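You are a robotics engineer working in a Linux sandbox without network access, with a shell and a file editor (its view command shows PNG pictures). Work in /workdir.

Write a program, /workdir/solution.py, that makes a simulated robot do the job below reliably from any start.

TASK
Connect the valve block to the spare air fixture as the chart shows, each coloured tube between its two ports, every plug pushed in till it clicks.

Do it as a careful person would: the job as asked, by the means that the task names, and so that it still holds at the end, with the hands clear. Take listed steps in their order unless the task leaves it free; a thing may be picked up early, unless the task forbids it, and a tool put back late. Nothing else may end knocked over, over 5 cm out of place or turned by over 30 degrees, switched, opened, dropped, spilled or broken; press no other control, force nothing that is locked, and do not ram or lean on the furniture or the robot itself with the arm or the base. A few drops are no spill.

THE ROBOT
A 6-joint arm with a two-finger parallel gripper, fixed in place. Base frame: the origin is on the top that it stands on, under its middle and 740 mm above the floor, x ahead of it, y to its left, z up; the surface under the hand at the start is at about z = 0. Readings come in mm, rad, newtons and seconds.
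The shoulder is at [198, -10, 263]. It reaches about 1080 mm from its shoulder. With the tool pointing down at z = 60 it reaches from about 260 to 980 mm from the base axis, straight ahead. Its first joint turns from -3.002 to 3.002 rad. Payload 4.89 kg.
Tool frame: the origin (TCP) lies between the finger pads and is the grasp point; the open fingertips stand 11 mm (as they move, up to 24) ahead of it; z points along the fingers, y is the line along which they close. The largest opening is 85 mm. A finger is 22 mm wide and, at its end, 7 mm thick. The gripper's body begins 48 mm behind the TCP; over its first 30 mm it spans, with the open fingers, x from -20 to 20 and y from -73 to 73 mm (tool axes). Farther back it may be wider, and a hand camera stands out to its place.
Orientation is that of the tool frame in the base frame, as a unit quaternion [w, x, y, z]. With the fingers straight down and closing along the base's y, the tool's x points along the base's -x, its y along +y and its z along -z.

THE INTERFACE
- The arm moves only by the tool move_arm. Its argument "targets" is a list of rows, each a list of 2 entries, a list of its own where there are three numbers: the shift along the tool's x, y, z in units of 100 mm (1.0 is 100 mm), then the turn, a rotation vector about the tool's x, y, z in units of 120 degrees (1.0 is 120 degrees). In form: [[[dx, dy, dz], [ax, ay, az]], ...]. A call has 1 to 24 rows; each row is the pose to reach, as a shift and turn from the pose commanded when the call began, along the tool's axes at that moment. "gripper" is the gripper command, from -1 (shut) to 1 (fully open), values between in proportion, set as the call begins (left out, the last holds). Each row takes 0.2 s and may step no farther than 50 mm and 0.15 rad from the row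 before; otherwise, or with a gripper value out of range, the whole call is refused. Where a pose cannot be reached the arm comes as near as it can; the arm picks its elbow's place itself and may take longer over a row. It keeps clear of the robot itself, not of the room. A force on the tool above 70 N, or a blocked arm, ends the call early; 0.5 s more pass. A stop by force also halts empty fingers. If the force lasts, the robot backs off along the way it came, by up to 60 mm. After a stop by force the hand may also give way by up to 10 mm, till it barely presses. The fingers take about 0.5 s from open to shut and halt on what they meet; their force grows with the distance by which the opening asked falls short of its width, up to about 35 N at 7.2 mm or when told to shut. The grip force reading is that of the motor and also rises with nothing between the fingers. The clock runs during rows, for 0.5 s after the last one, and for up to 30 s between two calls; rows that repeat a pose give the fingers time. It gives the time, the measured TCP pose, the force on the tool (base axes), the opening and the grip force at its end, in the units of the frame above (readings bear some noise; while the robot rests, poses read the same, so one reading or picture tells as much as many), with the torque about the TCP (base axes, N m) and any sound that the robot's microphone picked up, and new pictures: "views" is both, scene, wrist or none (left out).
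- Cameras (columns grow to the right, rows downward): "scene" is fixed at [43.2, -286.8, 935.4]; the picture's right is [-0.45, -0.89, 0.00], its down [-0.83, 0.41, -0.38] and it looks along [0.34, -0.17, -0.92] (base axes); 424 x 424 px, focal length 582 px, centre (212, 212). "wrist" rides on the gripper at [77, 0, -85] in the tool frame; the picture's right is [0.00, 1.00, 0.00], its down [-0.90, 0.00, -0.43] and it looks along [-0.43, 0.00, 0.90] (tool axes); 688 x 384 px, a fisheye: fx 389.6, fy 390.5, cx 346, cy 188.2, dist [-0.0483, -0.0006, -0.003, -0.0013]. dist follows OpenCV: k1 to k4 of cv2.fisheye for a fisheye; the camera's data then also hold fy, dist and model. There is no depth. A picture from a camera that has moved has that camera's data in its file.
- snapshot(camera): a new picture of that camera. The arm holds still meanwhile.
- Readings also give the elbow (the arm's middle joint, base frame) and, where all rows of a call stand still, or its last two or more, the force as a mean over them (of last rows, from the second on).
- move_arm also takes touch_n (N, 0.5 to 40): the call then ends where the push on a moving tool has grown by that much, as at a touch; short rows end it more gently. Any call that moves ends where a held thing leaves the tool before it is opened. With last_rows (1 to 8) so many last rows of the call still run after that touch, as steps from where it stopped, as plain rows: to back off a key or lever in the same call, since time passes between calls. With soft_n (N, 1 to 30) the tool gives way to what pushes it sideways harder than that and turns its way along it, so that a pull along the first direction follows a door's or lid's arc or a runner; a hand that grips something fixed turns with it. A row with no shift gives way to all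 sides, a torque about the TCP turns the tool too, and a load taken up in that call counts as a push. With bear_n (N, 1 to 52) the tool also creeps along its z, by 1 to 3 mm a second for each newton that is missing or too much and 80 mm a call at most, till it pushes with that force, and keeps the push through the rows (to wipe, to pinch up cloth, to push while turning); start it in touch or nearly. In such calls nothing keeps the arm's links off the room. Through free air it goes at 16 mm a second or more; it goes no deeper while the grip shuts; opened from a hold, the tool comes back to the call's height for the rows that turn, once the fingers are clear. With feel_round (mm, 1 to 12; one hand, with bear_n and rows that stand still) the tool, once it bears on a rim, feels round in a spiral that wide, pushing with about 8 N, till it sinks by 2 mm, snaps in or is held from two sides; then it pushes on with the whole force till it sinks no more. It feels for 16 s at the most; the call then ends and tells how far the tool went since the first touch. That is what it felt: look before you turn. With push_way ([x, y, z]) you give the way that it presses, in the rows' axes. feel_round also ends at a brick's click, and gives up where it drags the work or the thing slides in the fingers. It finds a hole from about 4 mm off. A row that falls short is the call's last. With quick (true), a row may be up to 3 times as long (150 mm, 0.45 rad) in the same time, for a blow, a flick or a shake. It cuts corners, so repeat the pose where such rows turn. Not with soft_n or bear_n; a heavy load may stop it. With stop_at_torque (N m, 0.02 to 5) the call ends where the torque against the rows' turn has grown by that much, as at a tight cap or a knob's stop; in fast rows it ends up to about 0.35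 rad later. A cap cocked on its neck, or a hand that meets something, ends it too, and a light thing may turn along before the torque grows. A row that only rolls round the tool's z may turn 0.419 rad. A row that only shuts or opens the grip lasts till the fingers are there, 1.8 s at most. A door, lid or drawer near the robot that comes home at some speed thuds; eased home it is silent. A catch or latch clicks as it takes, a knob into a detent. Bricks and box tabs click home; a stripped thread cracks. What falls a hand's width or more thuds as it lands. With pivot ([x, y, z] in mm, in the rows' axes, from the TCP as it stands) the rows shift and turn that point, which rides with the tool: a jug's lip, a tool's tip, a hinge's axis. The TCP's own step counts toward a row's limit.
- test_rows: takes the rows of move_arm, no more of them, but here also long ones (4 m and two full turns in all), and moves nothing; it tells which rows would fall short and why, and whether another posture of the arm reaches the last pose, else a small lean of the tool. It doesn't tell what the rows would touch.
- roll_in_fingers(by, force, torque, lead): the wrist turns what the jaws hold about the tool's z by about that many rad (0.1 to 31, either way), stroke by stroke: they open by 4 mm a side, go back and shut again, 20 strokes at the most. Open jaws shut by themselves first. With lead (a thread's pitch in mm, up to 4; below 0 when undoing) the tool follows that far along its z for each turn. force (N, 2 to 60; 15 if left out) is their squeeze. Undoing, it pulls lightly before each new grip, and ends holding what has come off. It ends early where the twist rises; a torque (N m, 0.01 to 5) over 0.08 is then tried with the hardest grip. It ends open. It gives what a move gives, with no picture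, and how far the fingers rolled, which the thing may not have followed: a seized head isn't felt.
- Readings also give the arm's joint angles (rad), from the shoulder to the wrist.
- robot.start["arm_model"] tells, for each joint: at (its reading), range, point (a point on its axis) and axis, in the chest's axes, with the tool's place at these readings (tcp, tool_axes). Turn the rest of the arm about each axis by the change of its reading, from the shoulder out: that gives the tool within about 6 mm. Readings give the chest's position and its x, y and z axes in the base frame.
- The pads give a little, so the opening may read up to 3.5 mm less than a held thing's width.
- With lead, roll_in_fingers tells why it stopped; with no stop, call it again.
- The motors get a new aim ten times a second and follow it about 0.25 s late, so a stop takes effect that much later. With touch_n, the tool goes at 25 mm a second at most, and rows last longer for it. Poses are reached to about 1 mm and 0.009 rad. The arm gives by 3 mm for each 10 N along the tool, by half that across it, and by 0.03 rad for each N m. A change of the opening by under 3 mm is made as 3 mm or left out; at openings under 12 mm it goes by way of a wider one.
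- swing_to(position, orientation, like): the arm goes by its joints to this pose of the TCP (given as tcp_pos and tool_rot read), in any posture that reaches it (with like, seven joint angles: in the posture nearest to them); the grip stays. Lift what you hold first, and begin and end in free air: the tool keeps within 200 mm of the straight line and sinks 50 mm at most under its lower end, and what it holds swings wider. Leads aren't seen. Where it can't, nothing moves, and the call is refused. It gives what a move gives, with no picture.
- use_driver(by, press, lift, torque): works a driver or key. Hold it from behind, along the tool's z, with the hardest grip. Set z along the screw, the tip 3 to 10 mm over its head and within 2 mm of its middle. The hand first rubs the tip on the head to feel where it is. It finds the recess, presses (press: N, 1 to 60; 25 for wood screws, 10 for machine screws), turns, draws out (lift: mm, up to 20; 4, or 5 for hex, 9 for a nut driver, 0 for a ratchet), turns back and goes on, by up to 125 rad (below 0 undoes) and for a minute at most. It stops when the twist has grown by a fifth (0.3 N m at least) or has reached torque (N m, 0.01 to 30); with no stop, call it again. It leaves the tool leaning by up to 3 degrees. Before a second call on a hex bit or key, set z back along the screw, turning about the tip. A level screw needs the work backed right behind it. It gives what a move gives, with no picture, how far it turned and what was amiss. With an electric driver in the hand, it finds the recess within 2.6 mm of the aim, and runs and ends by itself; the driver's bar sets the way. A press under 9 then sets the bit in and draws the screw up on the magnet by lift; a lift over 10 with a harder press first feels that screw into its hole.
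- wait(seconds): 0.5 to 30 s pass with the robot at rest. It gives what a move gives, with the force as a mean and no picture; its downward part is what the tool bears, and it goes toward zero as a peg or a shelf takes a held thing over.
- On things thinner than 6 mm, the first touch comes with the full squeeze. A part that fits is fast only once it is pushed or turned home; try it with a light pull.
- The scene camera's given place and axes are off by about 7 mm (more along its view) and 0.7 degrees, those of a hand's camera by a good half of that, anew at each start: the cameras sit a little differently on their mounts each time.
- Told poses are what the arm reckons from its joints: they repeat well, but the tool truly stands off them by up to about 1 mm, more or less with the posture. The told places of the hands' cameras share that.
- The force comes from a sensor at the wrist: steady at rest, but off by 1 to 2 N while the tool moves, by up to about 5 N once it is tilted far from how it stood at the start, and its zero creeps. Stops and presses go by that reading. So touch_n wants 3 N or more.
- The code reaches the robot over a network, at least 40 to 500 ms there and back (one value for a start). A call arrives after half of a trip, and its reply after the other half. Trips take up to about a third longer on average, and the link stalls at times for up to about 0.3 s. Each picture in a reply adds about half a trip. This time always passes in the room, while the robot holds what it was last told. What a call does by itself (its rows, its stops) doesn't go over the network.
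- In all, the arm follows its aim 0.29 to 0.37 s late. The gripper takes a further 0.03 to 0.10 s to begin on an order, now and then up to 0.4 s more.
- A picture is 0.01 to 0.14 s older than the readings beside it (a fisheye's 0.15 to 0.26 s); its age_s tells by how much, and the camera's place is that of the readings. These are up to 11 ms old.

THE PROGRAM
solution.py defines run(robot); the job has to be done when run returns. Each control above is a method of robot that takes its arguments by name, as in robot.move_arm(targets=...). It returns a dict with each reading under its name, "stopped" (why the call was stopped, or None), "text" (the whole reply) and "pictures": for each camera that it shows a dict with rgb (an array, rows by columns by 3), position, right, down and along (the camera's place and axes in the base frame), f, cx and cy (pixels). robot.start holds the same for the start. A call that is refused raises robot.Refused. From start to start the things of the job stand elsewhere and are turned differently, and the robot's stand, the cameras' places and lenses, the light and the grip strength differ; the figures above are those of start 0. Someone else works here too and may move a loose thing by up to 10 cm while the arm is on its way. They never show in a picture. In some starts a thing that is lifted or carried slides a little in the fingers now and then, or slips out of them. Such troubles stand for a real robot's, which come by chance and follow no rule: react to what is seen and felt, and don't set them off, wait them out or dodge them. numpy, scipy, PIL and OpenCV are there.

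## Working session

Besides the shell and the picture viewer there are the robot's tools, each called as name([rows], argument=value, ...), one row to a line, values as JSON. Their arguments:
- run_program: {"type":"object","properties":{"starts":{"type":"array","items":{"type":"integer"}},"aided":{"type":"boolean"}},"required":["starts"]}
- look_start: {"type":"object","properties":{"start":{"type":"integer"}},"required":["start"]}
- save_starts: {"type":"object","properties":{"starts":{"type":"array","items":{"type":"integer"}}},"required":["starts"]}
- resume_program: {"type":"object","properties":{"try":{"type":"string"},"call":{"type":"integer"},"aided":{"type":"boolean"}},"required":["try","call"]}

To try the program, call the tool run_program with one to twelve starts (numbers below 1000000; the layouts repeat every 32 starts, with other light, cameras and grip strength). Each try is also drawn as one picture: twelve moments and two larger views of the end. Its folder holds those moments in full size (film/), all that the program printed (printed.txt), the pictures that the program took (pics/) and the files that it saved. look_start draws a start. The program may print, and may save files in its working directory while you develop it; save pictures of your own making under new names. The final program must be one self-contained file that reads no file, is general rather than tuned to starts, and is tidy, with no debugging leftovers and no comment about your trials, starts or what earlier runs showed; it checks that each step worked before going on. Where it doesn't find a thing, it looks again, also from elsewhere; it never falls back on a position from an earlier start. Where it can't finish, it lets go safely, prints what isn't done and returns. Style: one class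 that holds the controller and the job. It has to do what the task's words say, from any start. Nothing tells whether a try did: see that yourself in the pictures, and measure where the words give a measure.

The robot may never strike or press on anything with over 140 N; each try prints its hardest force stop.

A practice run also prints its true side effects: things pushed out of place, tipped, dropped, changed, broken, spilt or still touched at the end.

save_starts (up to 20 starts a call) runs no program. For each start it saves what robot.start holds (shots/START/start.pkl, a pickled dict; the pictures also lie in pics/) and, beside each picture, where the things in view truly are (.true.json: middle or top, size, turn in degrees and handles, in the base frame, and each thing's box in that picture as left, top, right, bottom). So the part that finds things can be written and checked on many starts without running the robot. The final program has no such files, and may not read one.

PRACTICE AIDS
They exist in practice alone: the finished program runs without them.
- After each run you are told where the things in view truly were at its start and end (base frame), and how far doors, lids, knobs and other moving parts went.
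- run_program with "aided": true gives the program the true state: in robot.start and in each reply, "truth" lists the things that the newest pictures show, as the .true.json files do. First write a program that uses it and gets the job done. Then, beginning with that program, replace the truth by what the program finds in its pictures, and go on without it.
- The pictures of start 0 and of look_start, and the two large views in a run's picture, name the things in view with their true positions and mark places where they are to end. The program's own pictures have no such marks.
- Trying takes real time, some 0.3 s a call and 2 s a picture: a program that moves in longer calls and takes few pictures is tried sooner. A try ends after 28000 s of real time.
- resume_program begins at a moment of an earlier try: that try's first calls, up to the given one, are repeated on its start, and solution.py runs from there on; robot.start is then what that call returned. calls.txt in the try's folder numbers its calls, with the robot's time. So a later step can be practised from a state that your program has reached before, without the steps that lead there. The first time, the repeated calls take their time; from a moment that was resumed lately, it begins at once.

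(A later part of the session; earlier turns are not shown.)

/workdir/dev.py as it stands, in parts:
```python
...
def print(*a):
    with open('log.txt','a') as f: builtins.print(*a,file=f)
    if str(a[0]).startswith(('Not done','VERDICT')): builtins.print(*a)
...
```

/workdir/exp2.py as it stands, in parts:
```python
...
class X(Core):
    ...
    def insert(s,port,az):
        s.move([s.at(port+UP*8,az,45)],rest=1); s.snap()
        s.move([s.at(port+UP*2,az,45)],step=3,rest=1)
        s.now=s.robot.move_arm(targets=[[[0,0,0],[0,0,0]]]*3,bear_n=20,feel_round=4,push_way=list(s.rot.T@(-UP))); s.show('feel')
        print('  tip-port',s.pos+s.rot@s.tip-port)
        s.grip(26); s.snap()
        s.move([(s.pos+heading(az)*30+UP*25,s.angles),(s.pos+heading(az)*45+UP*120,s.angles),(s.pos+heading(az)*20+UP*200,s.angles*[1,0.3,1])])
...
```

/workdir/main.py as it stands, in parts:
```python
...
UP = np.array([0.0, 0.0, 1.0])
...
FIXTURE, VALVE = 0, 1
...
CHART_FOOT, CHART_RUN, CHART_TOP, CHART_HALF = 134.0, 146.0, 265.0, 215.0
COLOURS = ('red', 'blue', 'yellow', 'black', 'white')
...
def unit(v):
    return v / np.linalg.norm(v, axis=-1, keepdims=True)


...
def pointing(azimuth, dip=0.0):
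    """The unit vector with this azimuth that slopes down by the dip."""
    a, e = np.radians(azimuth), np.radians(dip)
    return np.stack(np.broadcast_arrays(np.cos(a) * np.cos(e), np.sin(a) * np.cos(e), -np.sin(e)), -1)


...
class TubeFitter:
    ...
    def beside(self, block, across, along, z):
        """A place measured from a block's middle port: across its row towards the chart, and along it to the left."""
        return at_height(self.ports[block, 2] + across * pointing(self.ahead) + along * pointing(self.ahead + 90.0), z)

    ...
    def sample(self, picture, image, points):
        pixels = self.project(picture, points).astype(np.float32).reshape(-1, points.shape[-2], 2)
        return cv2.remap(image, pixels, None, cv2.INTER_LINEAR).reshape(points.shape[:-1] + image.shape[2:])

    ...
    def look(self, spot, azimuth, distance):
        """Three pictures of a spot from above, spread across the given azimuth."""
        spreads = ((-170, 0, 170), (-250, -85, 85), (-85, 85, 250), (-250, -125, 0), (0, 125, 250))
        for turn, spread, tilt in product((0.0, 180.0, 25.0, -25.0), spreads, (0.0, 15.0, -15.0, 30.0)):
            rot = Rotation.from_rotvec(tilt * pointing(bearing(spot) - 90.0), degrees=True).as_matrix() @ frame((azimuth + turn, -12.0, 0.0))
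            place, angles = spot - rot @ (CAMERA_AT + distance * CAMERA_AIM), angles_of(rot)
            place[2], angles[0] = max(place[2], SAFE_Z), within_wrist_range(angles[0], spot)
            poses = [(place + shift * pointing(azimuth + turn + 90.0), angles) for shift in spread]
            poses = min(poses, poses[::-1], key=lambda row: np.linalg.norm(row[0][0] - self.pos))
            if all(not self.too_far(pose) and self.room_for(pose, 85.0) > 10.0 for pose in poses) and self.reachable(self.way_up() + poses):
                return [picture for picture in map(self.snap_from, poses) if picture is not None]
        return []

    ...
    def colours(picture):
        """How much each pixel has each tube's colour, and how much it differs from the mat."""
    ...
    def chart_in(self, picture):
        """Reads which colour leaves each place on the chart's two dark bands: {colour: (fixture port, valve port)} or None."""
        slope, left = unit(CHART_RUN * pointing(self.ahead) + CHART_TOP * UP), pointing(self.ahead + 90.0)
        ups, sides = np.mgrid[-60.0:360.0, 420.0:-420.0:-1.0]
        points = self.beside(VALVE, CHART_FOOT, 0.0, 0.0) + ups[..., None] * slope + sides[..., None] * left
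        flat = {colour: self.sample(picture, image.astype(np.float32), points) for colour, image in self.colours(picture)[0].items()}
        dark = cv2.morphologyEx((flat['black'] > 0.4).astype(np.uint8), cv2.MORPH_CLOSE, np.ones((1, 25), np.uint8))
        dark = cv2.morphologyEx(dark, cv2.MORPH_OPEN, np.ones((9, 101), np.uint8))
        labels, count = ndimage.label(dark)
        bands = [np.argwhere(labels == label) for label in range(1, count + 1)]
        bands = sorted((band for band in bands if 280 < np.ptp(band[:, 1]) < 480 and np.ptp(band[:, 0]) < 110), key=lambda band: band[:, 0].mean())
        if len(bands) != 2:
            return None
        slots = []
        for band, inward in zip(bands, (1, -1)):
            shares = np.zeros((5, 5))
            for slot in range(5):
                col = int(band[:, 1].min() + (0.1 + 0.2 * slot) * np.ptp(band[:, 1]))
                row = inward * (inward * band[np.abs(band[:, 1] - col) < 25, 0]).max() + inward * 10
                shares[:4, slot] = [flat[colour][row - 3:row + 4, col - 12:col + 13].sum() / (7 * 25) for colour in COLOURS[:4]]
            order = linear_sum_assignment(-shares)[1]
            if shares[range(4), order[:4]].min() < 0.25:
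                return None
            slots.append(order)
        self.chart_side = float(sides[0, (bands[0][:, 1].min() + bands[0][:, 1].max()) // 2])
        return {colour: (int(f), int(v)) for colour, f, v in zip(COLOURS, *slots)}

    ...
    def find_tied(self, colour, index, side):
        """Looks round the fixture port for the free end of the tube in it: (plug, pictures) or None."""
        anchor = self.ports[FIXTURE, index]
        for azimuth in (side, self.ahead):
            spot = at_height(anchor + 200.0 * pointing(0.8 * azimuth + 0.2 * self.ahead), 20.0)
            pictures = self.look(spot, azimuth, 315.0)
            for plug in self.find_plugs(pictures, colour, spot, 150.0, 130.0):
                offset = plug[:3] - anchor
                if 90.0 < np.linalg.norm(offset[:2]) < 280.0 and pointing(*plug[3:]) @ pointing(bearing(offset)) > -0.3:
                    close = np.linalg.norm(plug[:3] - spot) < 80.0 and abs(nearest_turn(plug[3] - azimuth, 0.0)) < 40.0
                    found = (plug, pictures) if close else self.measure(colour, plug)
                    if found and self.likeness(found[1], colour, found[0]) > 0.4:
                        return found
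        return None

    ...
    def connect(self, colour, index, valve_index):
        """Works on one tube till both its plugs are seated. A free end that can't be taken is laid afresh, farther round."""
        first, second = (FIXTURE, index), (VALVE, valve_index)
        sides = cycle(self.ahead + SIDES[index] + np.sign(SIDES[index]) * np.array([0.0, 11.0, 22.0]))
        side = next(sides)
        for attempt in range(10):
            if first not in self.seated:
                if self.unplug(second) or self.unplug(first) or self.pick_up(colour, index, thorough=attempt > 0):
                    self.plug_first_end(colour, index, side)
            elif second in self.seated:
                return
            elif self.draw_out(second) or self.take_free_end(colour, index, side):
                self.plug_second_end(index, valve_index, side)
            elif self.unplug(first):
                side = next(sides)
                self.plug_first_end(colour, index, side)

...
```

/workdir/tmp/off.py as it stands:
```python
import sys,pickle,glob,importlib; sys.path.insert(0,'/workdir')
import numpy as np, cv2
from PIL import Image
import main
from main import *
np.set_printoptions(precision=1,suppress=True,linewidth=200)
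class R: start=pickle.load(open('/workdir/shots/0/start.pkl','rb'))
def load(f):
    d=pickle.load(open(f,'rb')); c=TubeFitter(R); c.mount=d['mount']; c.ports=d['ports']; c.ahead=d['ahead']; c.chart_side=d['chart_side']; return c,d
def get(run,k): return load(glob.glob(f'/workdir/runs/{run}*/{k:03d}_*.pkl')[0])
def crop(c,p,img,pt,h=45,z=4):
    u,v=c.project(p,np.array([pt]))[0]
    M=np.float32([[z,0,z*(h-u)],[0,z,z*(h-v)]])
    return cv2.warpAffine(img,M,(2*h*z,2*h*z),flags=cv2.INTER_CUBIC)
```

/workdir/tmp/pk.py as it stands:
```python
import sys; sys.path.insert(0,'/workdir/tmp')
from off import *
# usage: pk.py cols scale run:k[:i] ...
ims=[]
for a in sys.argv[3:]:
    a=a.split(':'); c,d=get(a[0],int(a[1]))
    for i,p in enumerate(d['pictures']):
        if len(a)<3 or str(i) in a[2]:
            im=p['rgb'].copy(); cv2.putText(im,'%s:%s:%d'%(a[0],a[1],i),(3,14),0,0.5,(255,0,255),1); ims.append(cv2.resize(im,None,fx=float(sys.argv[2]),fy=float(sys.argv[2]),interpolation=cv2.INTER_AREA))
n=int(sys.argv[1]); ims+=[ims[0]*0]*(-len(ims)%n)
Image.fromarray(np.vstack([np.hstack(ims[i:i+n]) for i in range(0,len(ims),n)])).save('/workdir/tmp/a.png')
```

View /workdir/tmp/a.png

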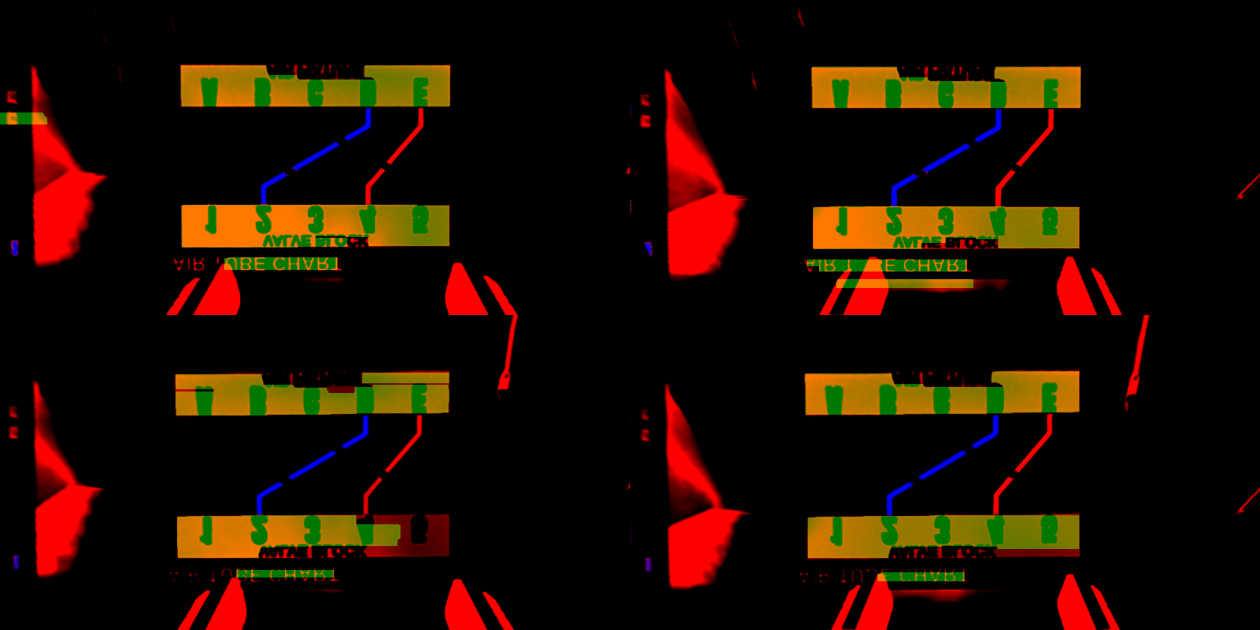

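```bash
cd /workdir && cat > tmp/ch2.py <<'EOF'
import sys; sys.path.insert(0,'/workdir/tmp')
from off import *
from multiprocessing import Pool
def one(f):
    try: c,d=load(f)
    except Exception as e: return None
    picture=d['pictures'][0]; self=c
    slope, left = unit(CHART_RUN * pointing(self.ahead) + CHART_TOP * UP), pointing(self.ahead + 90.0)
    ups, sides = np.mgrid[-60.0:360.0, 420.0:-420.0:-1.0]
    points = self.beside(VALVE, CHART_FOOT, 0.0, 0.0) + ups[..., None] * slope + sides[..., None] * left
    flat = {colour: self.sample(picture, image.astype(np.float32), points) for colour, image in self.colours(picture)[0].items()}
    light = self.sample(picture, picture['rgb'].astype(np.float32).max(2), points)
    paper = np.percentile(light[100:320, 220:620], 80)
    out=[]
    for th in (0.4,0.45,0.5,0.55):
        dark = cv2.morphologyEx((light < th*paper).astype(np.uint8), cv2.MORPH_CLOSE, np.ones((1, 25), np.uint8))
        dark = cv2.morphologyEx(dark, cv2.MORPH_OPEN, np.ones((9, 101), np.uint8))
        labels, count = ndimage.label(dark)
        bands = [np.argwhere(labels == label) for label in range(1, count + 1)]
        bands = sorted((band for band in bands if 280 < np.ptp(band[:, 1]) < 480 and np.ptp(band[:, 0]) < 110), key=lambda band: band[:, 0].mean())
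        out.append(len(bands))
        if th==0.5: B=bands
    mins=[]
    if len(B)==2:
        for band, inward in zip(B, (1, -1)):
            shares = np.zeros((5, 5))
            for slot in range(5):
                col = int(band[:, 1].min() + (0.1 + 0.2 * slot) * np.ptp(band[:, 1]))
                row = inward * (inward * band[np.abs(band[:, 1] - col) < 25, 0]).max() + inward * 10
                shares[:4, slot] = [flat[colour][row - 3:row + 4, col - 12:col + 13].sum() / (7 * 25) for colour in COLOURS[:4]]
            order = linear_sum_assignment(-shares)[1]
            good=shares[range(4), order[:4]].copy(); shares[range(4), order[:4]]=0
            mins.append(np.r_[good,shares.max()])
        ratio=max(np.median(light[b[:,0],b[:,1]]) for b in B)/paper
        return f[14:],out,[int(np.ptp(b[:,1])) for b in B],ratio,np.array(mins)
    return f[14:],out,None,None,None
if __name__=='__main__':
    R_=[r for r in Pool(4).map(one,sorted(glob.glob('/workdir/runs/0[345]*/*_chart.pkl'))) if r]
    print(len(R_),np.array([r[1] for r in R_]).__eq__(2).sum(0))
    G=[r for r in R_ if r[2]]
    print('widths',np.percentile([r[2] for r in G],[0,5,50,95,100]),'ratio',100*np.percentile([r[3] for r in G],[0,5,50,95,100]))
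    M=np.array([r[4] for r in G]); print(100*np.percentile(M,[0,5,50,100],axis=0))
    for r in R_:
        if r[1]!=[2]*4: print(r[:3])
EOF
python3 tmp/ch2.py
```

```text
43 [10 10 12  8]
widths [355.  357.1 363.5 368.9 371. ] ratio [27.7 28.8 32.4 35.3 36.4]
[[[29.9 26.8 31.9 24.6  0. ]
  [29.  25.8 29.8 26.7  0. ]]

 [[29.9 26.8 31.9 24.9  0. ]
  [29.4 26.  30.4 27.   0. ]]

 [[31.4 28.  32.7 27.7  0. ]
  [31.1 27.5 32.1 29.3  0.1]]

 [[33.  30.7 35.8 32.6  0.1]
  [33.7 29.6 34.8 33.8  0.9]]]
('030_start3/001_chart.pkl', [3, 3, 3, 3], None)
('030_start34/001_chart.pkl', [3, 3, 3, 3], None)
('030_start4/001_chart.pkl', [3, 3, 3, 3], None)
('030_start40/001_chart.pkl', [3, 3, 3, 3], None)
('030_start5/001_chart.pkl', [3, 3, 3, 3], None)
('030_start6/001_chart.pkl', [3, 3, 3, 3], None)
('030_start9/001_chart.pkl', [3, 3, 3, 3], None)
('042_start11/001_chart.pkl', [3, 3, 3, 2], None)
('042_start12/001_chart.pkl', [3, 3, 3, 4], None)
('042_start13/001_chart.pkl', [3, 3, 3, 3], None)
('042_start14/001_chart.pkl', [3, 3, 3, 3], None)
('042_start16/001_chart.pkl', [3, 3, 3, 3], None)
('042_start18/001_chart.pkl', [3, 3, 3, 3], None)
('042_start19/001_chart.pkl', [3, 3, 3, 3], None)
('050_start20/001_chart.pkl', [3, 3, 3, 3], None)
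('050_start21/001_chart.pkl', [3, 3, 3, 3], None)
('050_start22/001_chart.pkl', [3, 3, 3, 3], None)
('050_start23/001_chart.pkl', [3, 3, 3, 4], None)
('050_start24/001_chart.pkl', [3, 3, 3, 3], None)
('050_start25/001_chart.pkl', [3, 3, 2, 2], [367, 363])
('050_start27/001_chart.pkl', [3, 3, 3, 3], None)
('051_start28/001_chart.pkl', [3, 3, 3, 3], None)
('051_start29/001_chart.pkl', [3, 3, 2, 3], [367, 364])
('051_start31/001_chart.pkl', [3, 3, 3, 3], None)
('057_start1000/001_chart.pkl', [2, 2, 2, 3], [364, 361])
('057_start3200/001_chart.pkl', [3, 3, 3, 3], None)
('057_start3201/001_chart.pkl', [3, 3, 3, 3], None)
('057_start3202/001_chart.pkl', [3, 3, 3, 3], None)
('057_start3203/001_chart.pkl', [3, 3, 3, 4], None)
('057_start3204/001_chart.pkl', [2, 2, 2, 3], [362, 359])
('057_start3204/002_chart.pkl', [2, 2, 2, 3], [360, 358])
('057_start3206/001_chart.pkl', [3, 3, 3, 3], None)
('057_start3207/001_chart.pkl', [3, 3, 3, 3], None)
('057_start3209/001_chart.pkl', [3, 3, 3, 3], None)
('057_start3209/002_chart.pkl', [2, 2, 2, 3], [368, 365])
('057_start3210/001_chart.pkl', [3, 3, 3, 3], None)
('057_start3215/001_chart.pkl', [3, 3, 3, 3], None)
```

```bash
cd /workdir && sed -i 's/and np.ptp(band\[:, 0\]) < 110)/and 35 < np.ptp(band[:, 0]) < 110)/; s#runs/0\[345\]\*/#runs/0*/#' tmp/ch2.py && python3 tmp/ch2.py
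```

```text
50 [50 50 50 48]
widths [355. 358. 364. 370. 372.] ratio [27.7 28.3 32.1 35.7 36.4]
[[[28.8 26.2 29.6 24.6  0. ]
  [28.4 24.7 29.5 20.9  0. ]]

 [[29.9 26.8 31.9 25.6  0. ]
  [29.7 26.2 30.8 27.3  0. ]]

 [[31.3 28.6 33.9 29.7  0. ]
  [31.3 28.3 32.5 30.4  0.5]]

 [[33.  30.7 35.8 34.6  0.9]
  [33.7 31.3 34.8 36.2  2.5]]]
('057_start3209/001_chart.pkl', [2, 2, 2, 3], [368, 364])
('057_start3209/002_chart.pkl', [2, 2, 2, 3], [368, 365])
```

```bash
cd /workdir && python3 - <<'EOF'
import re
s=open('main.py').read()
old=s[s.index("        dark = cv2.morphologyEx((flat['black'] > 0.4)"):s.index("        dark = cv2.morphologyEx(dark, cv2.MORPH_OPEN")]
new='''        light = self.sample(picture, picture['rgb'].max(2), points)
        paper = np.percentile(light[100:320, 220:620], 80)
        dark = cv2.morphologyEx((light < 0.45 * paper).astype(np.uint8), cv2.MORPH_CLOSE, np.ones((1, 25), np.uint8))
'''
s=s.replace(old,new)
s=s.replace("""        bands = sorted((band for band in bands if 280 < np.ptp(band[:, 1]) < 480 and np.ptp(band[:, 0]) < 110), key=lambda band: band[:, 0].mean())
""","""        bands = [band for band in bands if 330 < np.ptp(band[:, 1]) < 400 and 35 < np.ptp(band[:, 0]) < 110]
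        bands.sort(key=lambda band: band[:, 0].mean())
""")
s=s.replace("order[:4]].min() < 0.25:","order[:4]].min() < 0.12:")
s=s.replace("""            poses = min(poses, poses[::-1], key=lambda row: np.linalg.norm(row[0][0] - self.pos))
""","""            # Close to its own stand the arm is hemmed in, so a row of pictures doesn't end there.
            poses = min(poses, poses[::-1], key=lambda row: (-min(np.hypot(*row[-1][0][:2]), 380.0), np.linalg.norm(row[0][0] - self.pos)))
""")
s=s.replace("np.array([0.0, 11.0, 22.0]))","np.array([0.0, -9.0, 9.0, 18.0]))").replace("is laid afresh, farther round.","is laid afresh, in another place.")
open('main.py','w').write(s)
EOF
cat > tmp/ch3.py <<'EOF'
import sys; sys.path.insert(0,'/workdir/tmp')
from off import *
from collections import Counter
C=Counter()
for f in sorted(glob.glob('/workdir/runs/0*/*_chart.pkl')):
    c,d=load(f); C[str(c.chart_in(d['pictures'][0]))]+=1
print(C)
EOF
python3 tmp/ch3.py; python3 tmp/pk.py 3 0.7 057_start1000:5 057_start1000:13 057_start1000:16
```

```text
Counter({"{'red': (1, 0), 'blue': (3, 1), 'yellow': (0, 2), 'black': (4, 3), 'white': (2, 4)}": 50})
```

View /workdir/tmp/a.png

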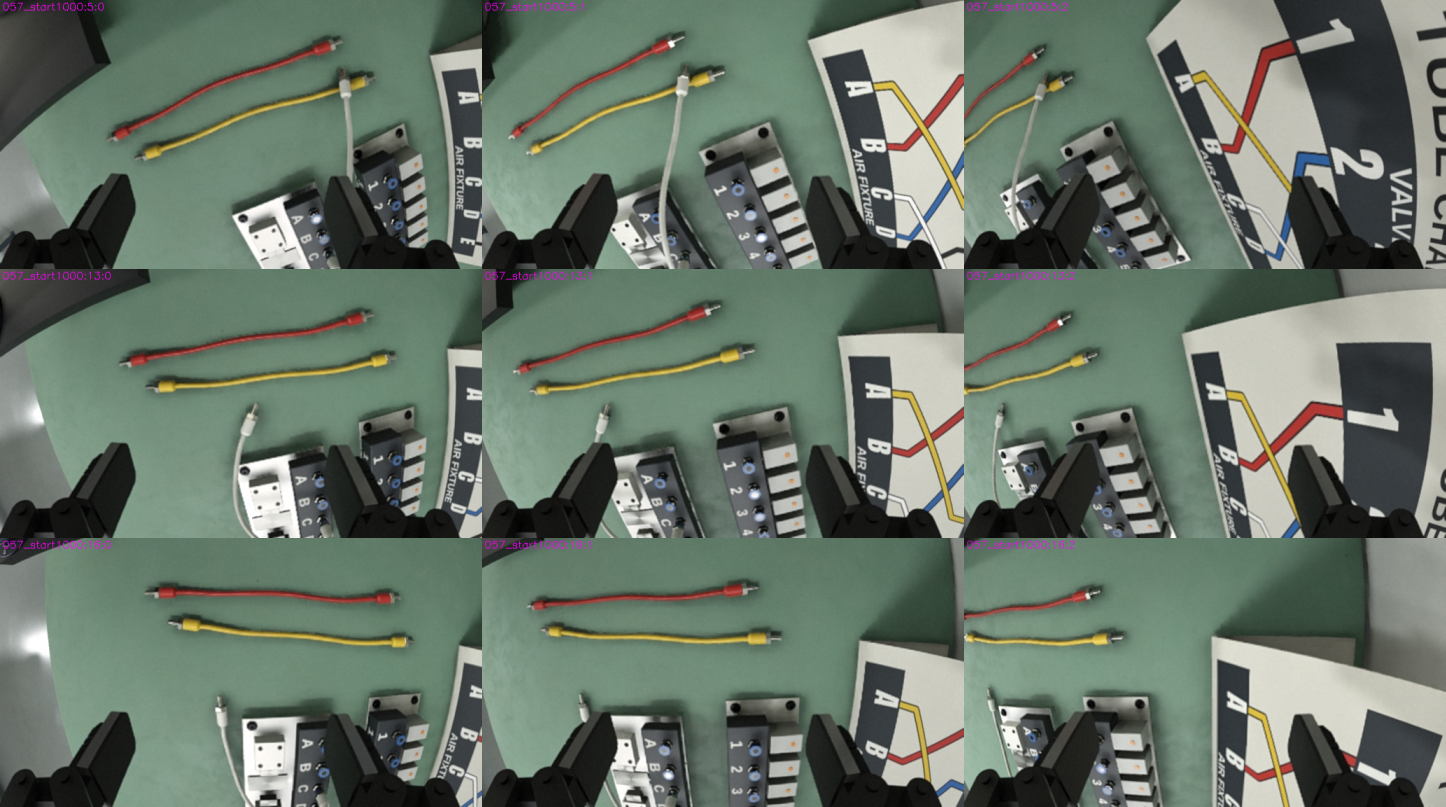

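```bash
cd /workdir && python3 - <<'EOF'
s=open('main.py').read()
s=s.replace("np.array([0.0, -9.0, 9.0, 18.0]))","np.array([0.0, -9.0, 7.0]))")
s=s.replace("        for azimuth in (side, self.ahead):\n","        for azimuth in (side, self.ahead, 2.0 * side - self.ahead):\n")
open('main.py','w').write(s)
EOF
diff main.py tmp/main_v7.py; cat main.py dev.py > solution.py
```

```text
284,285c284
<             # Close to its own stand the arm is hemmed in, so a row of pictures doesn't end there.
<             poses = min(poses, poses[::-1], key=lambda row: (-min(np.hypot(*row[-1][0][:2]), 380.0), np.linalg.norm(row[0][0] - self.pos)))
---
>             poses = min(poses, poses[::-1], key=lambda row: np.linalg.norm(row[0][0] - self.pos))
458,460c457
<         light = self.sample(picture, picture['rgb'].max(2), points)
<         paper = np.percentile(light[100:320, 220:620], 80)
<         dark = cv2.morphologyEx((light < 0.45 * paper).astype(np.uint8), cv2.MORPH_CLOSE, np.ones((1, 25), np.uint8))
---
>         dark = cv2.morphologyEx((flat['black'] > 0.4).astype(np.uint8), cv2.MORPH_CLOSE, np.ones((1, 25), np.uint8))
464,465c461
<         bands = [band for band in bands if 330 < np.ptp(band[:, 1]) < 400 and 35 < np.ptp(band[:, 0]) < 110]
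<         bands.sort(key=lambda band: band[:, 0].mean())
---
>         bands = sorted((band for band in bands if 280 < np.ptp(band[:, 1]) < 480 and np.ptp(band[:, 0]) < 110), key=lambda band: band[:, 0].mean())
476c472
<             if shares[range(4), order[:4]].min() < 0.12:
---
>             if shares[range(4), order[:4]].min() < 0.25:
949c945
<         for azimuth in (side, self.ahead, 2.0 * side - self.ahead):
---
>         for azimuth in (side, self.ahead):
992c988
<         """Works on one tube till both its plugs are seated. A free end that can't be taken is laid afresh, in another place."""
---
>         """Works on one tube till both its plugs are seated. A free end that can't be taken is laid afresh, farther round."""
994c990
<         sides = cycle(self.ahead + SIDES[index] + np.sign(SIDES[index]) * np.array([0.0, -9.0, 7.0]))
---
>         sides = cycle(self.ahead + SIDES[index] + np.sign(SIDES[index]) * np.array([0.0, 11.0, 22.0]))
```

run_program(starts=[1000,3208,3211,3212,3213,3214,3216,3217,3218,3219,3220,3221], aided=true)

```text
start 1000: the program ran to its end; ended at 930 s after 468 calls; force stops 0; side effects: none; picture: runs/058_start1000/film.png
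truly, at the start (base frame, mm): red air tube middle [232.0, -289.0, 4.0]; red plug middle [376.0, -295.0, 6.0], turned -92.0 degrees; red plug middle [88.0, -287.0, 6.0], turned -92.0 degrees; blue air tube middle [263.0, -769.0, 7.0]; blue plug middle [404.0, -800.0, 6.0], turned -100.0 degrees; blue plug middle [124.0, -732.0, 6.0], turned -102.0 degrees; yellow air tube middle [259.0, -337.0, 4.0]; yellow plug middle [402.0, -352.0, 6.0], turned -95.0 degrees; yellow plug middle [115.0, -326.0, 6.0], turned -95.0 degrees; black air tube middle [309.0, -764.0, 4.0]; black plug middle [449.0, -730.0, 6.0], turned -78.0 degrees; black plug middle [168.0, -792.0, 6.0], turned -82.0 degrees; white air tube middle [309.0, -399.0, 4.0]; white plug middle [453.0, -402.0, 6.0], turned -90.0 degrees; white plug middle [165.0, -400.0, 6.0], turned -90.0 degrees; tube chart middle [621.0, -569.0, 133.0], turned -91.0 degrees
truly, at the end (base frame, mm): red air tube middle [343.0, -499.0, 134.0]; red plug middle [280.0, -509.0, 59.0], turned 106.0 degrees; red plug middle [385.0, -473.0, 63.0], turned 61.0 degrees; blue air tube middle [341.0, -554.0, 132.0]; blue plug middle [385.0, -509.0, 63.0], turned -103.0 degrees; blue plug middle [280.0, -581.0, 59.0], turned -135.0 degrees; yellow air tube middle [335.0, -509.0, 134.0]; yellow plug middle [280.0, -473.0, 59.0], turned 103.0 degrees; yellow plug middle [385.0, -545.0, 63.0], turned 32.0 degrees; black air tube middle [338.0, -603.0, 135.0]; black plug middle [280.0, -617.0, 59.0], turned 73.0 degrees; black plug middle [385.0, -581.0, 63.0], turned 106.0 degrees; white air tube middle [340.0, -566.0, 130.0]; white plug middle [385.0, -617.0, 63.0], turned -135.0 degrees; white plug middle [280.0, -545.0, 59.0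], turned -40.0 degrees; tube chart middle [621.0, -569.0, 133.0], turned -91.0 degrees
VERDICT [('white', 1)]

start 3208: the program ran to its end; ended at 736 s after 346 calls; force stops 0; side effects: none; picture: runs/058_start3208/film.png
truly, at the start (base frame, mm): red air tube middle [232.0, -289.0, 4.0]; red plug middle [376.0, -295.0, 6.0], turned -92.0 degrees; red plug middle [88.0, -287.0, 6.0], turned -92.0 degrees; blue air tube middle [263.0, -769.0, 7.0]; blue plug middle [404.0, -800.0, 6.0], turned -100.0 degrees; blue plug middle [124.0, -732.0, 6.0], turned -102.0 degrees; yellow air tube middle [259.0, -337.0, 4.0]; yellow plug middle [402.0, -352.0, 6.0], turned -95.0 degrees; yellow plug middle [115.0, -327.0, 6.0], turned -95.0 degrees; black air tube middle [309.0, -765.0, 4.0]; black plug middle [449.0, -730.0, 6.0], turned -78.0 degrees; black plug middle [168.0, -792.0, 6.0], turned -82.0 degrees; white air tube middle [309.0, -399.0, 4.0]; white plug middle [453.0, -402.0, 6.0], turned -90.0 degrees; white plug middle [164.0, -400.0, 6.0], turned -90.0 degrees; filter bowl middle [415.0, -25.0, 47.0], turned -90.0 degrees
truly, at the end (base frame, mm): red air tube middle [340.0, -502.0, 133.0]; red plug middle [280.0, -509.0, 59.0], turned 110.0 degrees; red plug middle [385.0, -473.0, 63.0], turned 62.0 degrees; blue air tube middle [339.0, -550.0, 134.0]; blue plug middle [280.0, -581.0, 59.0], turned -108.0 degrees; yellow air tube middle [336.0, -509.0, 135.0]; yellow plug middle [280.0, -473.0, 59.0], turned -75.0 degrees; black air tube middle [338.0, -606.0, 135.0]; black plug middle [385.0, -581.0, 63.0], turned -75.0 degrees; black plug middle [280.0, -617.0, 59.0], turned -105.0 degrees; white air tube middle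 [339.0, -569.0, 132.0]; white plug middle [385.0, -617.0, 63.0], turned -134.0 degrees; white plug middle [280.0, -545.0, 59.0], turned -40.0 degrees; tube chart middle [621.0, -569.0, 133.0], turned -91.0 degrees
VERDICT ok

start 3211: the program ran to its end; ended at 751 s after 346 calls; force stops 0; side effects: none; picture: runs/058_start3211/film.png
truly, at the start (base frame, mm): red air tube middle [233.0, -292.0, 4.0]; red plug middle [377.0, -292.0, 6.0], turned -89.0 degrees; red plug middle [89.0, -297.0, 6.0], turned -89.0 degrees; blue air tube middle [226.0, -737.0, 4.0]; blue plug middle [363.0, -693.0, 6.0], turned -73.0 degrees; blue plug middle [88.0, -778.0, 6.0], turned -73.0 degrees; yellow air tube middle [337.0, -357.0, 4.0]; yellow plug middle [481.0, -355.0, 6.0], turned -88.0 degrees; yellow plug middle [193.0, -364.0, 6.0], turned -88.0 degrees; black air tube middle [369.0, -817.0, 4.0]; black plug middle [511.0, -807.0, 6.0], turned -98.0 degrees; black plug middle [231.0, -855.0, 6.0], turned -68.0 degrees; white air tube middle [257.0, -219.0, 4.0]; white plug middle [397.0, -184.0, 6.0], turned -75.0 degrees; white plug middle [118.0, -258.0, 6.0], turned -75.0 degrees; tube chart middle [615.0, -548.0, 133.0], turned -91.0 degrees
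truly, at the end (base frame, mm): red air tube middle [339.0, -502.0, 133.0]; red plug middle [280.0, -509.0, 59.0], turned 109.0 degrees; red plug middle [385.0, -473.0, 63.0], turned 74.0 degrees; blue air tube middle [340.0, -551.0, 134.0]; blue plug middle [385.0, -509.0, 64.0], turned -48.0 degrees; blue plug middle [280.0, -581.0, 59.0], turned -108.0 degrees; yellow air tube middle [336.0, -509.0, 135.0]; yellow plug middle [385.0, -545.0, 63.0], turned -122.0 degrees; yellow plug middle [280.0, -473.0, 59.0], turned -75.0 degrees; black air tube middle [338.0, -602.0, 136.0]; black plug middle [280.0, -617.0, 59.0], turned 73.0 degrees; black plug middle [385.0, -581.0, 63.0], turned 112.0 degrees; white air tube middle [340.0, -570.0, 131.0]; white plug middle [280.0, -545.0, 59.0], turned 140.0 degrees; white plug middle [385.0, -617.0, 63.0], turned 45.0 degrees; tube chart middle [615.0, -548.0, 133.0], turned -91.0 degrees
VERDICT ok

start 3212: the program ran to its end; ended at 625 s after 342 calls; force stops 0; side effects: none; picture: runs/058_start3212/film.png
truly, at the start (base frame, mm): red air tube middle [269.0, -258.0, 7.0]; red plug middle [399.0, -196.0, 6.0], turned -66.0 degrees; red plug middle [141.0, -322.0, 6.0], turned -68.0 degrees; blue air tube middle [294.0, -761.0, 7.0]; blue plug middle [416.0, -838.0, 6.0], turned -125.0 degrees; blue plug middle [172.0, -685.0, 6.0], turned -120.0 degrees; yellow air tube middle [292.0, -378.0, 4.0]; yellow plug middle [435.0, -396.0, 6.0], turned -96.0 degrees; yellow plug middle [148.0, -365.0, 6.0], turned -96.0 degrees; black air tube middle [363.0, -766.0, 4.0]; black plug middle [507.0, -765.0, 6.0], turned -94.0 degrees; black plug middle [219.0, -765.0, 6.0], turned -93.0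 degrees; white air tube middle [333.0, -242.0, 4.0]; white plug middle [475.0, -259.0, 6.0], turned -91.0 degrees; white plug middle [190.0, -231.0, 6.0], turned -91.0 degrees; filter bowl middle [415.0, -25.0, 47.0], turned -90.0 degrees
truly, at the end (base frame, mm): red air tube middle [337.0, -491.0, 135.0]; red plug middle [385.0, -473.0, 63.0], turned -71.0 degrees; red plug middle [280.0, -509.0, 59.0], turned -70.0 degrees; blue air tube middle [338.0, -549.0, 134.0]; blue plug middle [385.0, -509.0, 63.0], turned 86.0 degrees; yellow air tube middle [335.0, -503.0, 134.0]; yellow plug middle [385.0, -545.0, 63.0], turned -125.0 degrees; yellow plug middle [280.0, -473.0, 59.0], turned -75.0 degrees; black air tube middle [336.0, -596.0, 136.0]; black plug middle [280.0, -617.0, 59.0], turned 103.0 degrees; white air tube middle [338.0, -569.0, 132.0]; white plug middle [385.0, -617.0, 63.0], turned -102.0 degrees; tube chart middle [620.0, -523.0, 133.0], turned -91.0 degrees
VERDICT ok

start 3213: the program ran to its end; ended at 856 s after 409 calls; force stops 0; side effects: none; picture: runs/058_start3213/film.png
truly, at the start (base frame, mm): red air tube middle [265.0, -340.0, 5.0]; red plug middle [397.0, -283.0, 6.0], turned -65.0 degrees; red plug middle [134.0, -401.0, 6.0], turned -66.0 degrees; blue air tube middle [258.0, -696.0, 4.0]; blue plug middle [396.0, -655.0, 6.0], turned -74.0 degrees; blue plug middle [119.0, -733.0, 6.0], turned -74.0 degrees; yellow air tube middle [311.0, -299.0, 4.0]; yellow plug middle [455.0, -300.0, 6.0], turned -90.0 degrees; yellow plug middle [167.0, -302.0, 6.0], turned -90.0 degrees; black air tube middle [228.0, -769.0, 4.0]; black plug middle [360.0, -712.0, 6.0], turned -67.0 degrees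; black plug middle [94.0, -823.0, 6.0], turned -67.0 degrees; white air tube middle [388.0, -232.0, 4.0]; white plug middle [530.0, -253.0, 6.0], turned -98.0 degrees; white plug middle [244.0, -215.0, 6.0], turned -98.0 degrees
truly, at the end (base frame, mm): red air tube middle [341.0, -444.0, 135.0]; red plug middle [280.0, -459.0, 59.0], turned -70.0 degrees; blue air tube middle [338.0, -502.0, 134.0]; blue plug middle [385.0, -459.0, 63.0], turned -55.0 degrees; blue plug middle [280.0, -531.0, 59.0], turned -107.0 degrees; yellow air tube middle [333.0, -457.0, 135.0]; yellow plug middle [385.0, -495.0, 63.0], turned -135.0 degrees; yellow plug middle [280.0, -423.0, 59.0], turned -75.0 degrees; black air tube middle [337.0, -552.0, 136.0]; black plug middle [280.0, -567.0, 59.0], turned 74.0 degrees; black plug middle [385.0, -531.0, 63.0], turned 77.0 degrees; white air tube middle [339.0, -518.0, 132.0]; white plug middle [385.0, -567.0, 63.0], turned -135.0 degrees; white plug middle [280.0, -495.0, 59.0], turned -42.0 degrees; tube chart middle [626.0, -494.0, 133.0], turned -90.0 degrees
VERDICT ok

start 3214: the program ran to its end; ended at 656 s after 337 calls; force stops 0; side effects: none; picture: runs/058_start3214/film.png
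truly, at the start (base frame, mm): red air tube middle [250.0, -338.0, 4.0]; red plug middle [394.0, -340.0, 6.0], turned -90.0 degrees; red plug middle [106.0, -341.0, 6.0], turned -90.0 degrees; blue air tube middle [235.0, -752.0, 4.0]; blue plug middle [377.0, -735.0, 6.0], turned -92.0 degrees; blue plug middle [93.0, -775.0, 6.0], turned -83.0 degrees; yellow air tube middle [255.0, -408.0, 4.0]; yellow plug middle [398.0, -386.0, 6.0], turned -80.0 degrees; yellow plug middle [114.0, -434.0, 6.0], turned -80.0 degrees; black air tube middle [265.0, -771.0, 7.0]; black plug middle [400.0, -821.0, 6.0], turned -111.0 degrees; black plug middle [136.0, -708.0, 6.0], turned -119.0 degrees; white air tube middle [444.0, -279.0, 4.0]; white plug middle [588.0, -270.0, 6.0], turned -86.0 degrees; white plug middle [301.0, -291.0, 6.0], turned -86.0 degrees; tube chart middle [612.0, -578.0, 133.0], turned -90.0 degrees
truly, at the end (base frame, mm): red air tube middle [339.0, -503.0, 133.0]; red plug middle [280.0, -509.0, 59.0], turned 110.0 degrees; red plug middle [385.0, -473.0, 63.0], turned 73.0 degrees; blue air tube middle [340.0, -550.0, 134.0]; blue plug middle [385.0, -509.0, 63.0], turned -71.0 degrees; blue plug middle [280.0, -581.0, 59.0], turned -107.0 degrees; yellow air tube middle [336.0, -508.0, 135.0]; yellow plug middle [385.0, -545.0, 63.0], turned -135.0 degrees; yellow plug middle [280.0, -473.0, 59.0], turned -74.0 degrees; black air tube middle [337.0, -602.0, 136.0]; black plug middle [280.0, -617.0, 59.0], turned 75.0 degrees; black plug middle [385.0, -581.0, 63.0], turned 90.0 degrees; white air tube middle [339.0, -568.0, 132.0]; white plug middle [385.0, -617.0, 63.0], turned -132.0 degrees; white plug middle [280.0, -545.0, 59.0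], turned -40.0 degrees; tube chart middle [612.0, -578.0, 133.0], turned -90.0 degrees
VERDICT ok

start 3216: the program ran to its end; ended at 731 s after 333 calls; force stops 0; side effects: none; picture: runs/058_start3216/film.png
truly, at the start (base frame, mm): red air tube middle [272.0, -282.0, 4.0]; red plug middle [411.0, -246.0, 6.0], turned -72.0 degrees; red plug middle [133.0, -322.0, 6.0], turned -74.0 degrees; blue air tube middle [263.0, -748.0, 7.0]; blue plug middle [403.0, -715.0, 6.0], turned -79.0 degrees; blue plug middle [121.0, -770.0, 6.0], turned -84.0 degrees; yellow air tube middle [218.0, -424.0, 4.0]; yellow plug middle [352.0, -370.0, 6.0], turned -67.0 degrees; yellow plug middle [87.0, -482.0, 6.0], turned -67.0 degrees; black air tube middle [293.0, -756.0, 4.0]; black plug middle [425.0, -815.0, 6.0], turned -112.0 degrees; black plug middle [162.0, -699.0, 6.0], turned -106.0 degrees; white air tube middle [206.0, -312.0, 6.0]; white plug middle [330.0, -240.0, 7.0], turned -52.0 degrees; white plug middle [76.0, -375.0, 6.0], turned -66.0 degrees; filter bowl middle [415.0, -25.0, 47.0], turned -90.0 degrees
truly, at the end (base frame, mm): red air tube middle [341.0, -497.0, 134.0]; red plug middle [280.0, -509.0, 59.0], turned 109.0 degrees; red plug middle [385.0, -473.0, 63.0], turned 72.0 degrees; blue air tube middle [339.0, -548.0, 134.0]; blue plug middle [280.0, -581.0, 59.0], turned 70.0 degrees; blue plug middle [385.0, -509.0, 63.0], turned 100.0 degrees; yellow air tube middle [335.0, -509.0, 134.0]; yellow plug middle [280.0, -473.0, 59.0], turned 104.0 degrees; yellow plug middle [385.0, -545.0, 63.0], turned 32.0 degrees; black air tube middle [338.0, -603.0, 136.0]; black plug middle [280.0, -617.0,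 59.0], turned 74.0 degrees; black plug middle [385.0, -581.0, 63.0], turned 98.0 degrees; white air tube middle [339.0, -570.0, 132.0]; white plug middle [385.0, -617.0, 63.0], turned -96.0 degrees; white plug middle [280.0, -545.0, 59.0], turned -40.0 degrees; tube chart middle [613.0, -525.0, 133.0], turned -90.0 degrees
VERDICT ok

start 3217: the program ran to its end; ended at 748 s after 388 calls; force stops 0; side effects: none; picture: runs/058_start3217/film.png
truly, at the start (base frame, mm): red air tube middle [260.0, -358.0, 4.0]; red plug middle [403.0, -347.0, 6.0], turned -90.0 degrees; red plug middle [118.0, -377.0, 6.0], turned -86.0 degrees; blue air tube middle [258.0, -687.0, 4.0]; blue plug middle [400.0, -709.0, 6.0], turned -100.0 degrees; blue plug middle [116.0, -660.0, 6.0], turned -100.0 degrees; yellow air tube middle [302.0, -370.0, 6.0]; yellow plug middle [445.0, -370.0, 6.0], turned -80.0 degrees; yellow plug middle [164.0, -335.0, 7.0], turned -115.0 degrees; black air tube middle [390.0, -775.0, 4.0]; black plug middle [529.0, -812.0, 6.0], turned -105.0 degrees; black plug middle [252.0, -735.0, 6.0], turned -105.0 degrees; white air tube middle [281.0, -223.0, 4.0]; white plug middle [420.0, -186.0, 6.0], turned -74.0 degrees; white plug middle [143.0, -264.0, 6.0], turned -74.0 degrees
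truly, at the end (base frame, mm): red air tube middle [340.0, -499.0, 134.0]; red plug middle [280.0, -509.0, 59.0], turned 104.0 degrees; red plug middle [385.0, -473.0, 63.0], turned 73.0 degrees; blue air tube middle [339.0, -549.0, 134.0]; blue plug middle [280.0, -581.0, 59.0], turned 71.0 degrees; blue plug middle [385.0, -509.0, 63.0], turned 78.0 degrees; yellow air tube middle [335.0, -509.0, 134.0]; yellow plug middle [280.0, -473.0, 59.0], turned 105.0 degrees; yellow plug middle [385.0, -545.0, 63.0], turned 32.0 degrees; black air tube middle [339.0, -602.0, 136.0]; black plug middle [280.0, -617.0, 59.0], turned 74.0 degrees; black plug middle [385.0, -581.0, 63.0], turned 111.0 degrees; white air tube middle [340.0, -572.0, 132.0]; white plug middle [280.0, -545.0, 59.0], turned 139.0 degrees; white plug middle [385.0, -617.0, 63.0], turned 105.0 degrees; tube chart middle [619.0, -527.0, 133.0], turned -90.0 degrees
VERDICT ok

start 3218: the program ran to its end; ended at 589 s after 344 calls; force stops 0; side effects: none; picture: runs/058_start3218/film.png
truly, at the start (base frame, mm): red air tube middle [385.0, -315.0, 4.0]; red plug middle [241.0, -314.0, 6.0], turned -91.0 degrees; blue air tube middle [318.0, -721.0, 4.0]; blue plug middle [462.0, -717.0, 6.0], turned -89.0 degrees; blue plug middle [174.0, -720.0, 6.0], turned -89.0 degrees; yellow air tube middle [174.0, -427.0, 4.0]; yellow plug middle [316.0, -400.0, 6.0], turned -77.0 degrees; yellow plug middle [33.0, -455.0, 6.0], turned -80.0 degrees; black air tube middle [277.0, -815.0, 4.0]; black plug middle [421.0, -817.0, 6.0], turned -92.0 degrees; black plug middle [133.0, -809.0, 6.0], turned -92.0 degrees; white air tube middle [324.0, -218.0, 4.0]; white plug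 middle [468.0, -212.0, 6.0], turned -87.0 degrees; white plug middle [180.0, -227.0, 6.0], turned -87.0 degrees; tube chart middle [615.0, -562.0, 133.0], turned -90.0 degrees
truly, at the end (base frame, mm): red air tube middle [339.0, -500.0, 134.0]; red plug middle [280.0, -509.0, 59.0], turned 109.0 degrees; red plug middle [385.0, -473.0, 63.0], turned 74.0 degrees; blue air tube middle [339.0, -549.0, 134.0]; blue plug middle [280.0, -581.0, 59.0], turned 77.0 degrees; yellow air tube middle [336.0, -508.0, 134.0]; yellow plug middle [385.0, -545.0, 63.0], turned -125.0 degrees; yellow plug middle [280.0, -473.0, 59.0], turned -76.0 degrees; black air tube middle [338.0, -601.0, 136.0]; black plug middle [280.0, -617.0, 59.0], turned 74.0 degrees; black plug middle [385.0, -581.0, 63.0], turned 90.0 degrees; white air tube middle [340.0, -571.0, 132.0]; white plug middle [280.0, -545.0, 59.0], turned 140.0 degrees; white plug middle [385.0, -617.0, 63.0], turned 48.0 degrees; tube chart middle [615.0, -562.0, 133.0], turned -90.0 degrees
VERDICT ok

start 3219: the program ran to its end; ended at 631 s after 348 calls; force stops 0; side effects: none; picture: runs/058_start3219/film.png
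truly, at the start (base frame, mm): red air tube middle [304.0, -324.0, 4.0]; red plug middle [448.0, -336.0, 6.0], turned -94.0 degrees; red plug middle [160.0, -317.0, 6.0], turned -94.0 degrees; blue air tube middle [347.0, -750.0, 6.0]; blue plug middle [476.0, -686.0, 6.0], turned -65.0 degrees; blue plug middle [219.0, -816.0, 7.0], turned -60.0 degrees; yellow air tube middle [238.0, -418.0, 4.0]; yellow plug middle [380.0, -398.0, 6.0], turned -82.0 degrees; yellow plug middle [103.0, -462.0, 6.0], turned -65.0 degrees; black air tube middle [214.0, -791.0, 4.0]; black plug middle [356.0, -769.0, 6.0], turned -80.0 degrees; black plug middle [71.0, -811.0, 6.0], turned -81.0 degrees; white air tube middle [304.0, -238.0, 4.0]; white plug middle [448.0, -247.0, 6.0], turned -93.0 degrees; white plug middle [160.0, -234.0, 6.0], turned -93.0 degrees
truly, at the end (base frame, mm): red air tube middle [338.0, -486.0, 135.0]; red plug middle [385.0, -473.0, 63.0], turned -103.0 degrees; red plug middle [280.0, -509.0, 59.0], turned -69.0 degrees; blue air tube middle [337.0, -549.0, 134.0]; blue plug middle [280.0, -581.0, 59.0], turned 72.0 degrees; blue plug middle [385.0, -509.0, 63.0], turned 109.0 degrees; yellow air tube middle [333.0, -506.0, 135.0]; yellow plug middle [385.0, -545.0, 63.0], turned -85.0 degrees; yellow plug middle [280.0, -473.0, 59.0], turned -101.0 degrees; black air tube middle [338.0, -605.0, 136.0]; black plug middle [280.0, -617.0, 59.0], turned -104.0 degrees; white air tube middle [339.0, -571.0, 132.0]; white plug middle [280.0, -545.0, 59.0], turned 141.0 degrees; tube chart middle [621.0, -532.0, 133.0], turned -91.0 degrees
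VERDICT ok

start 3220: the program ran to its end; ended at 748 s after 406 calls; force stops 0; side effects: none; picture: runs/058_start3220/film.png
truly, at the start (base frame, mm): red air tube middle [215.0, -380.0, 8.0]; red plug middle [334.0, -457.0, 6.0], turned -131.0 degrees; red plug middle [81.0, -330.0, 6.0], turned -106.0 degrees; blue air tube middle [320.0, -723.0, 4.0]; blue plug middle [464.0, -722.0, 6.0], turned -95.0 degrees; blue plug middle [176.0, -722.0, 6.0], turned -94.0 degrees; yellow air tube middle [279.0, -414.0, 4.0]; yellow plug middle [421.0, -389.0, 6.0], turned -79.0 degrees; yellow plug middle [138.0, -443.0, 6.0], turned -79.0 degrees; black air tube middle [227.0, -711.0, 7.0]; black plug middle [352.0, -782.0, 6.0], turned -123.0 degrees; black plug middle [97.0, -648.0, 6.0], turned -109.0 degrees; white air tube middle [438.0, -336.0, 4.0]; white plug middle [580.0, -308.0, 6.0], turned -74.0 degrees; white plug middle [295.0, -352.0, 6.0], turned -89.0 degrees; tube chart middle [622.0, -552.0, 133.0], turned -90.0 degrees
truly, at the end (base frame, mm): red air tube middle [340.0, -487.0, 135.0]; red plug middle [385.0, -473.0, 63.0], turned -149.0 degrees; red plug middle [280.0, -509.0, 59.0], turned -14.0 degrees; blue air tube middle [338.0, -549.0, 134.0]; blue plug middle [280.0, -581.0, 59.0], turned 68.0 degrees; blue plug middle [385.0, -509.0, 63.0], turned 101.0 degrees; yellow air tube middle [335.0, -504.0, 134.0]; yellow plug middle [385.0, -545.0, 63.0], turned 152.0 degrees; yellow plug middle [280.0, -473.0, 59.0], turned -14.0 degrees; black air tube middle [336.0, -602.0, 136.0]; black plug middle [280.0, -617.0, 59.0], turned 74.0 degrees; black plug middle [385.0, -581.0, 64.0], turned 76.0 degrees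; white air tube middle [338.0, -570.0, 132.0]; white plug middle [385.0, -617.0, 63.0], turned -135.0 degrees; white plug middle [280.0, -545.0, 59.0], turned -43.0 degrees; tube chart middle [622.0, -552.0, 133.0], turned -90.0 degrees
VERDICT ok

start 3221: the program ran to its end; ended at 638 s after 348 calls; force stops 0; side effects: none; picture: runs/058_start3221/film.png
truly, at the start (base frame, mm): red air tube middle [314.0, -337.0, 4.0]; red plug middle [458.0, -343.0, 6.0], turned -92.0 degrees; red plug middle [170.0, -335.0, 6.0], turned -92.0 degrees; blue air tube middle [298.0, -705.0, 4.0]; blue plug middle [442.0, -696.0, 6.0], turned -88.0 degrees; blue plug middle [154.0, -709.0, 6.0], turned -88.0 degrees; yellow air tube middle [396.0, -382.0, 4.0]; yellow plug middle [540.0, -385.0, 6.0], turned -91.0 degrees; yellow plug middle [252.0, -383.0, 6.0], turned -91.0 degrees; black air tube middle [276.0, -817.0, 4.0]; black plug middle [420.0, -826.0, 6.0], turned -95.0 degrees; black plug middle [133.0, -803.0, 6.0], turned -95.0 degrees; white air tube middle [279.0, -273.0, 4.0]; white plug middle [422.0, -259.0, 6.0], turned -84.0 degrees; white plug middle [136.0, -291.0, 6.0], turned -84.0 degrees
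truly, at the end (base frame, mm): red air tube middle [340.0, -500.0, 134.0]; red plug middle [280.0, -509.0, 59.0], turned 109.0 degrees; red plug middle [385.0, -473.0, 63.0], turned 75.0 degrees; blue air tube middle [339.0, -549.0, 134.0]; blue plug middle [280.0, -581.0, 59.0], turned 71.0 degrees; yellow air tube middle [335.0, -507.0, 135.0]; yellow plug middle [385.0, -545.0, 63.0], turned -133.0 degrees; yellow plug middle [280.0, -473.0, 59.0], turned -74.0 degrees; black air tube middle [338.0, -600.0, 136.0]; black plug middle [280.0, -617.0, 59.0], turned 73.0 degrees; white air tube middle [340.0, -572.0, 132.0]; white plug middle [280.0, -545.0, 59.0], turned 134.0 degrees; white plug middle [385.0, -617.0, 63.0], turned 44.0 degrees; tube chart middle [622.0, -625.0, 133.0], turned -89.0 degrees
VERDICT ok
```

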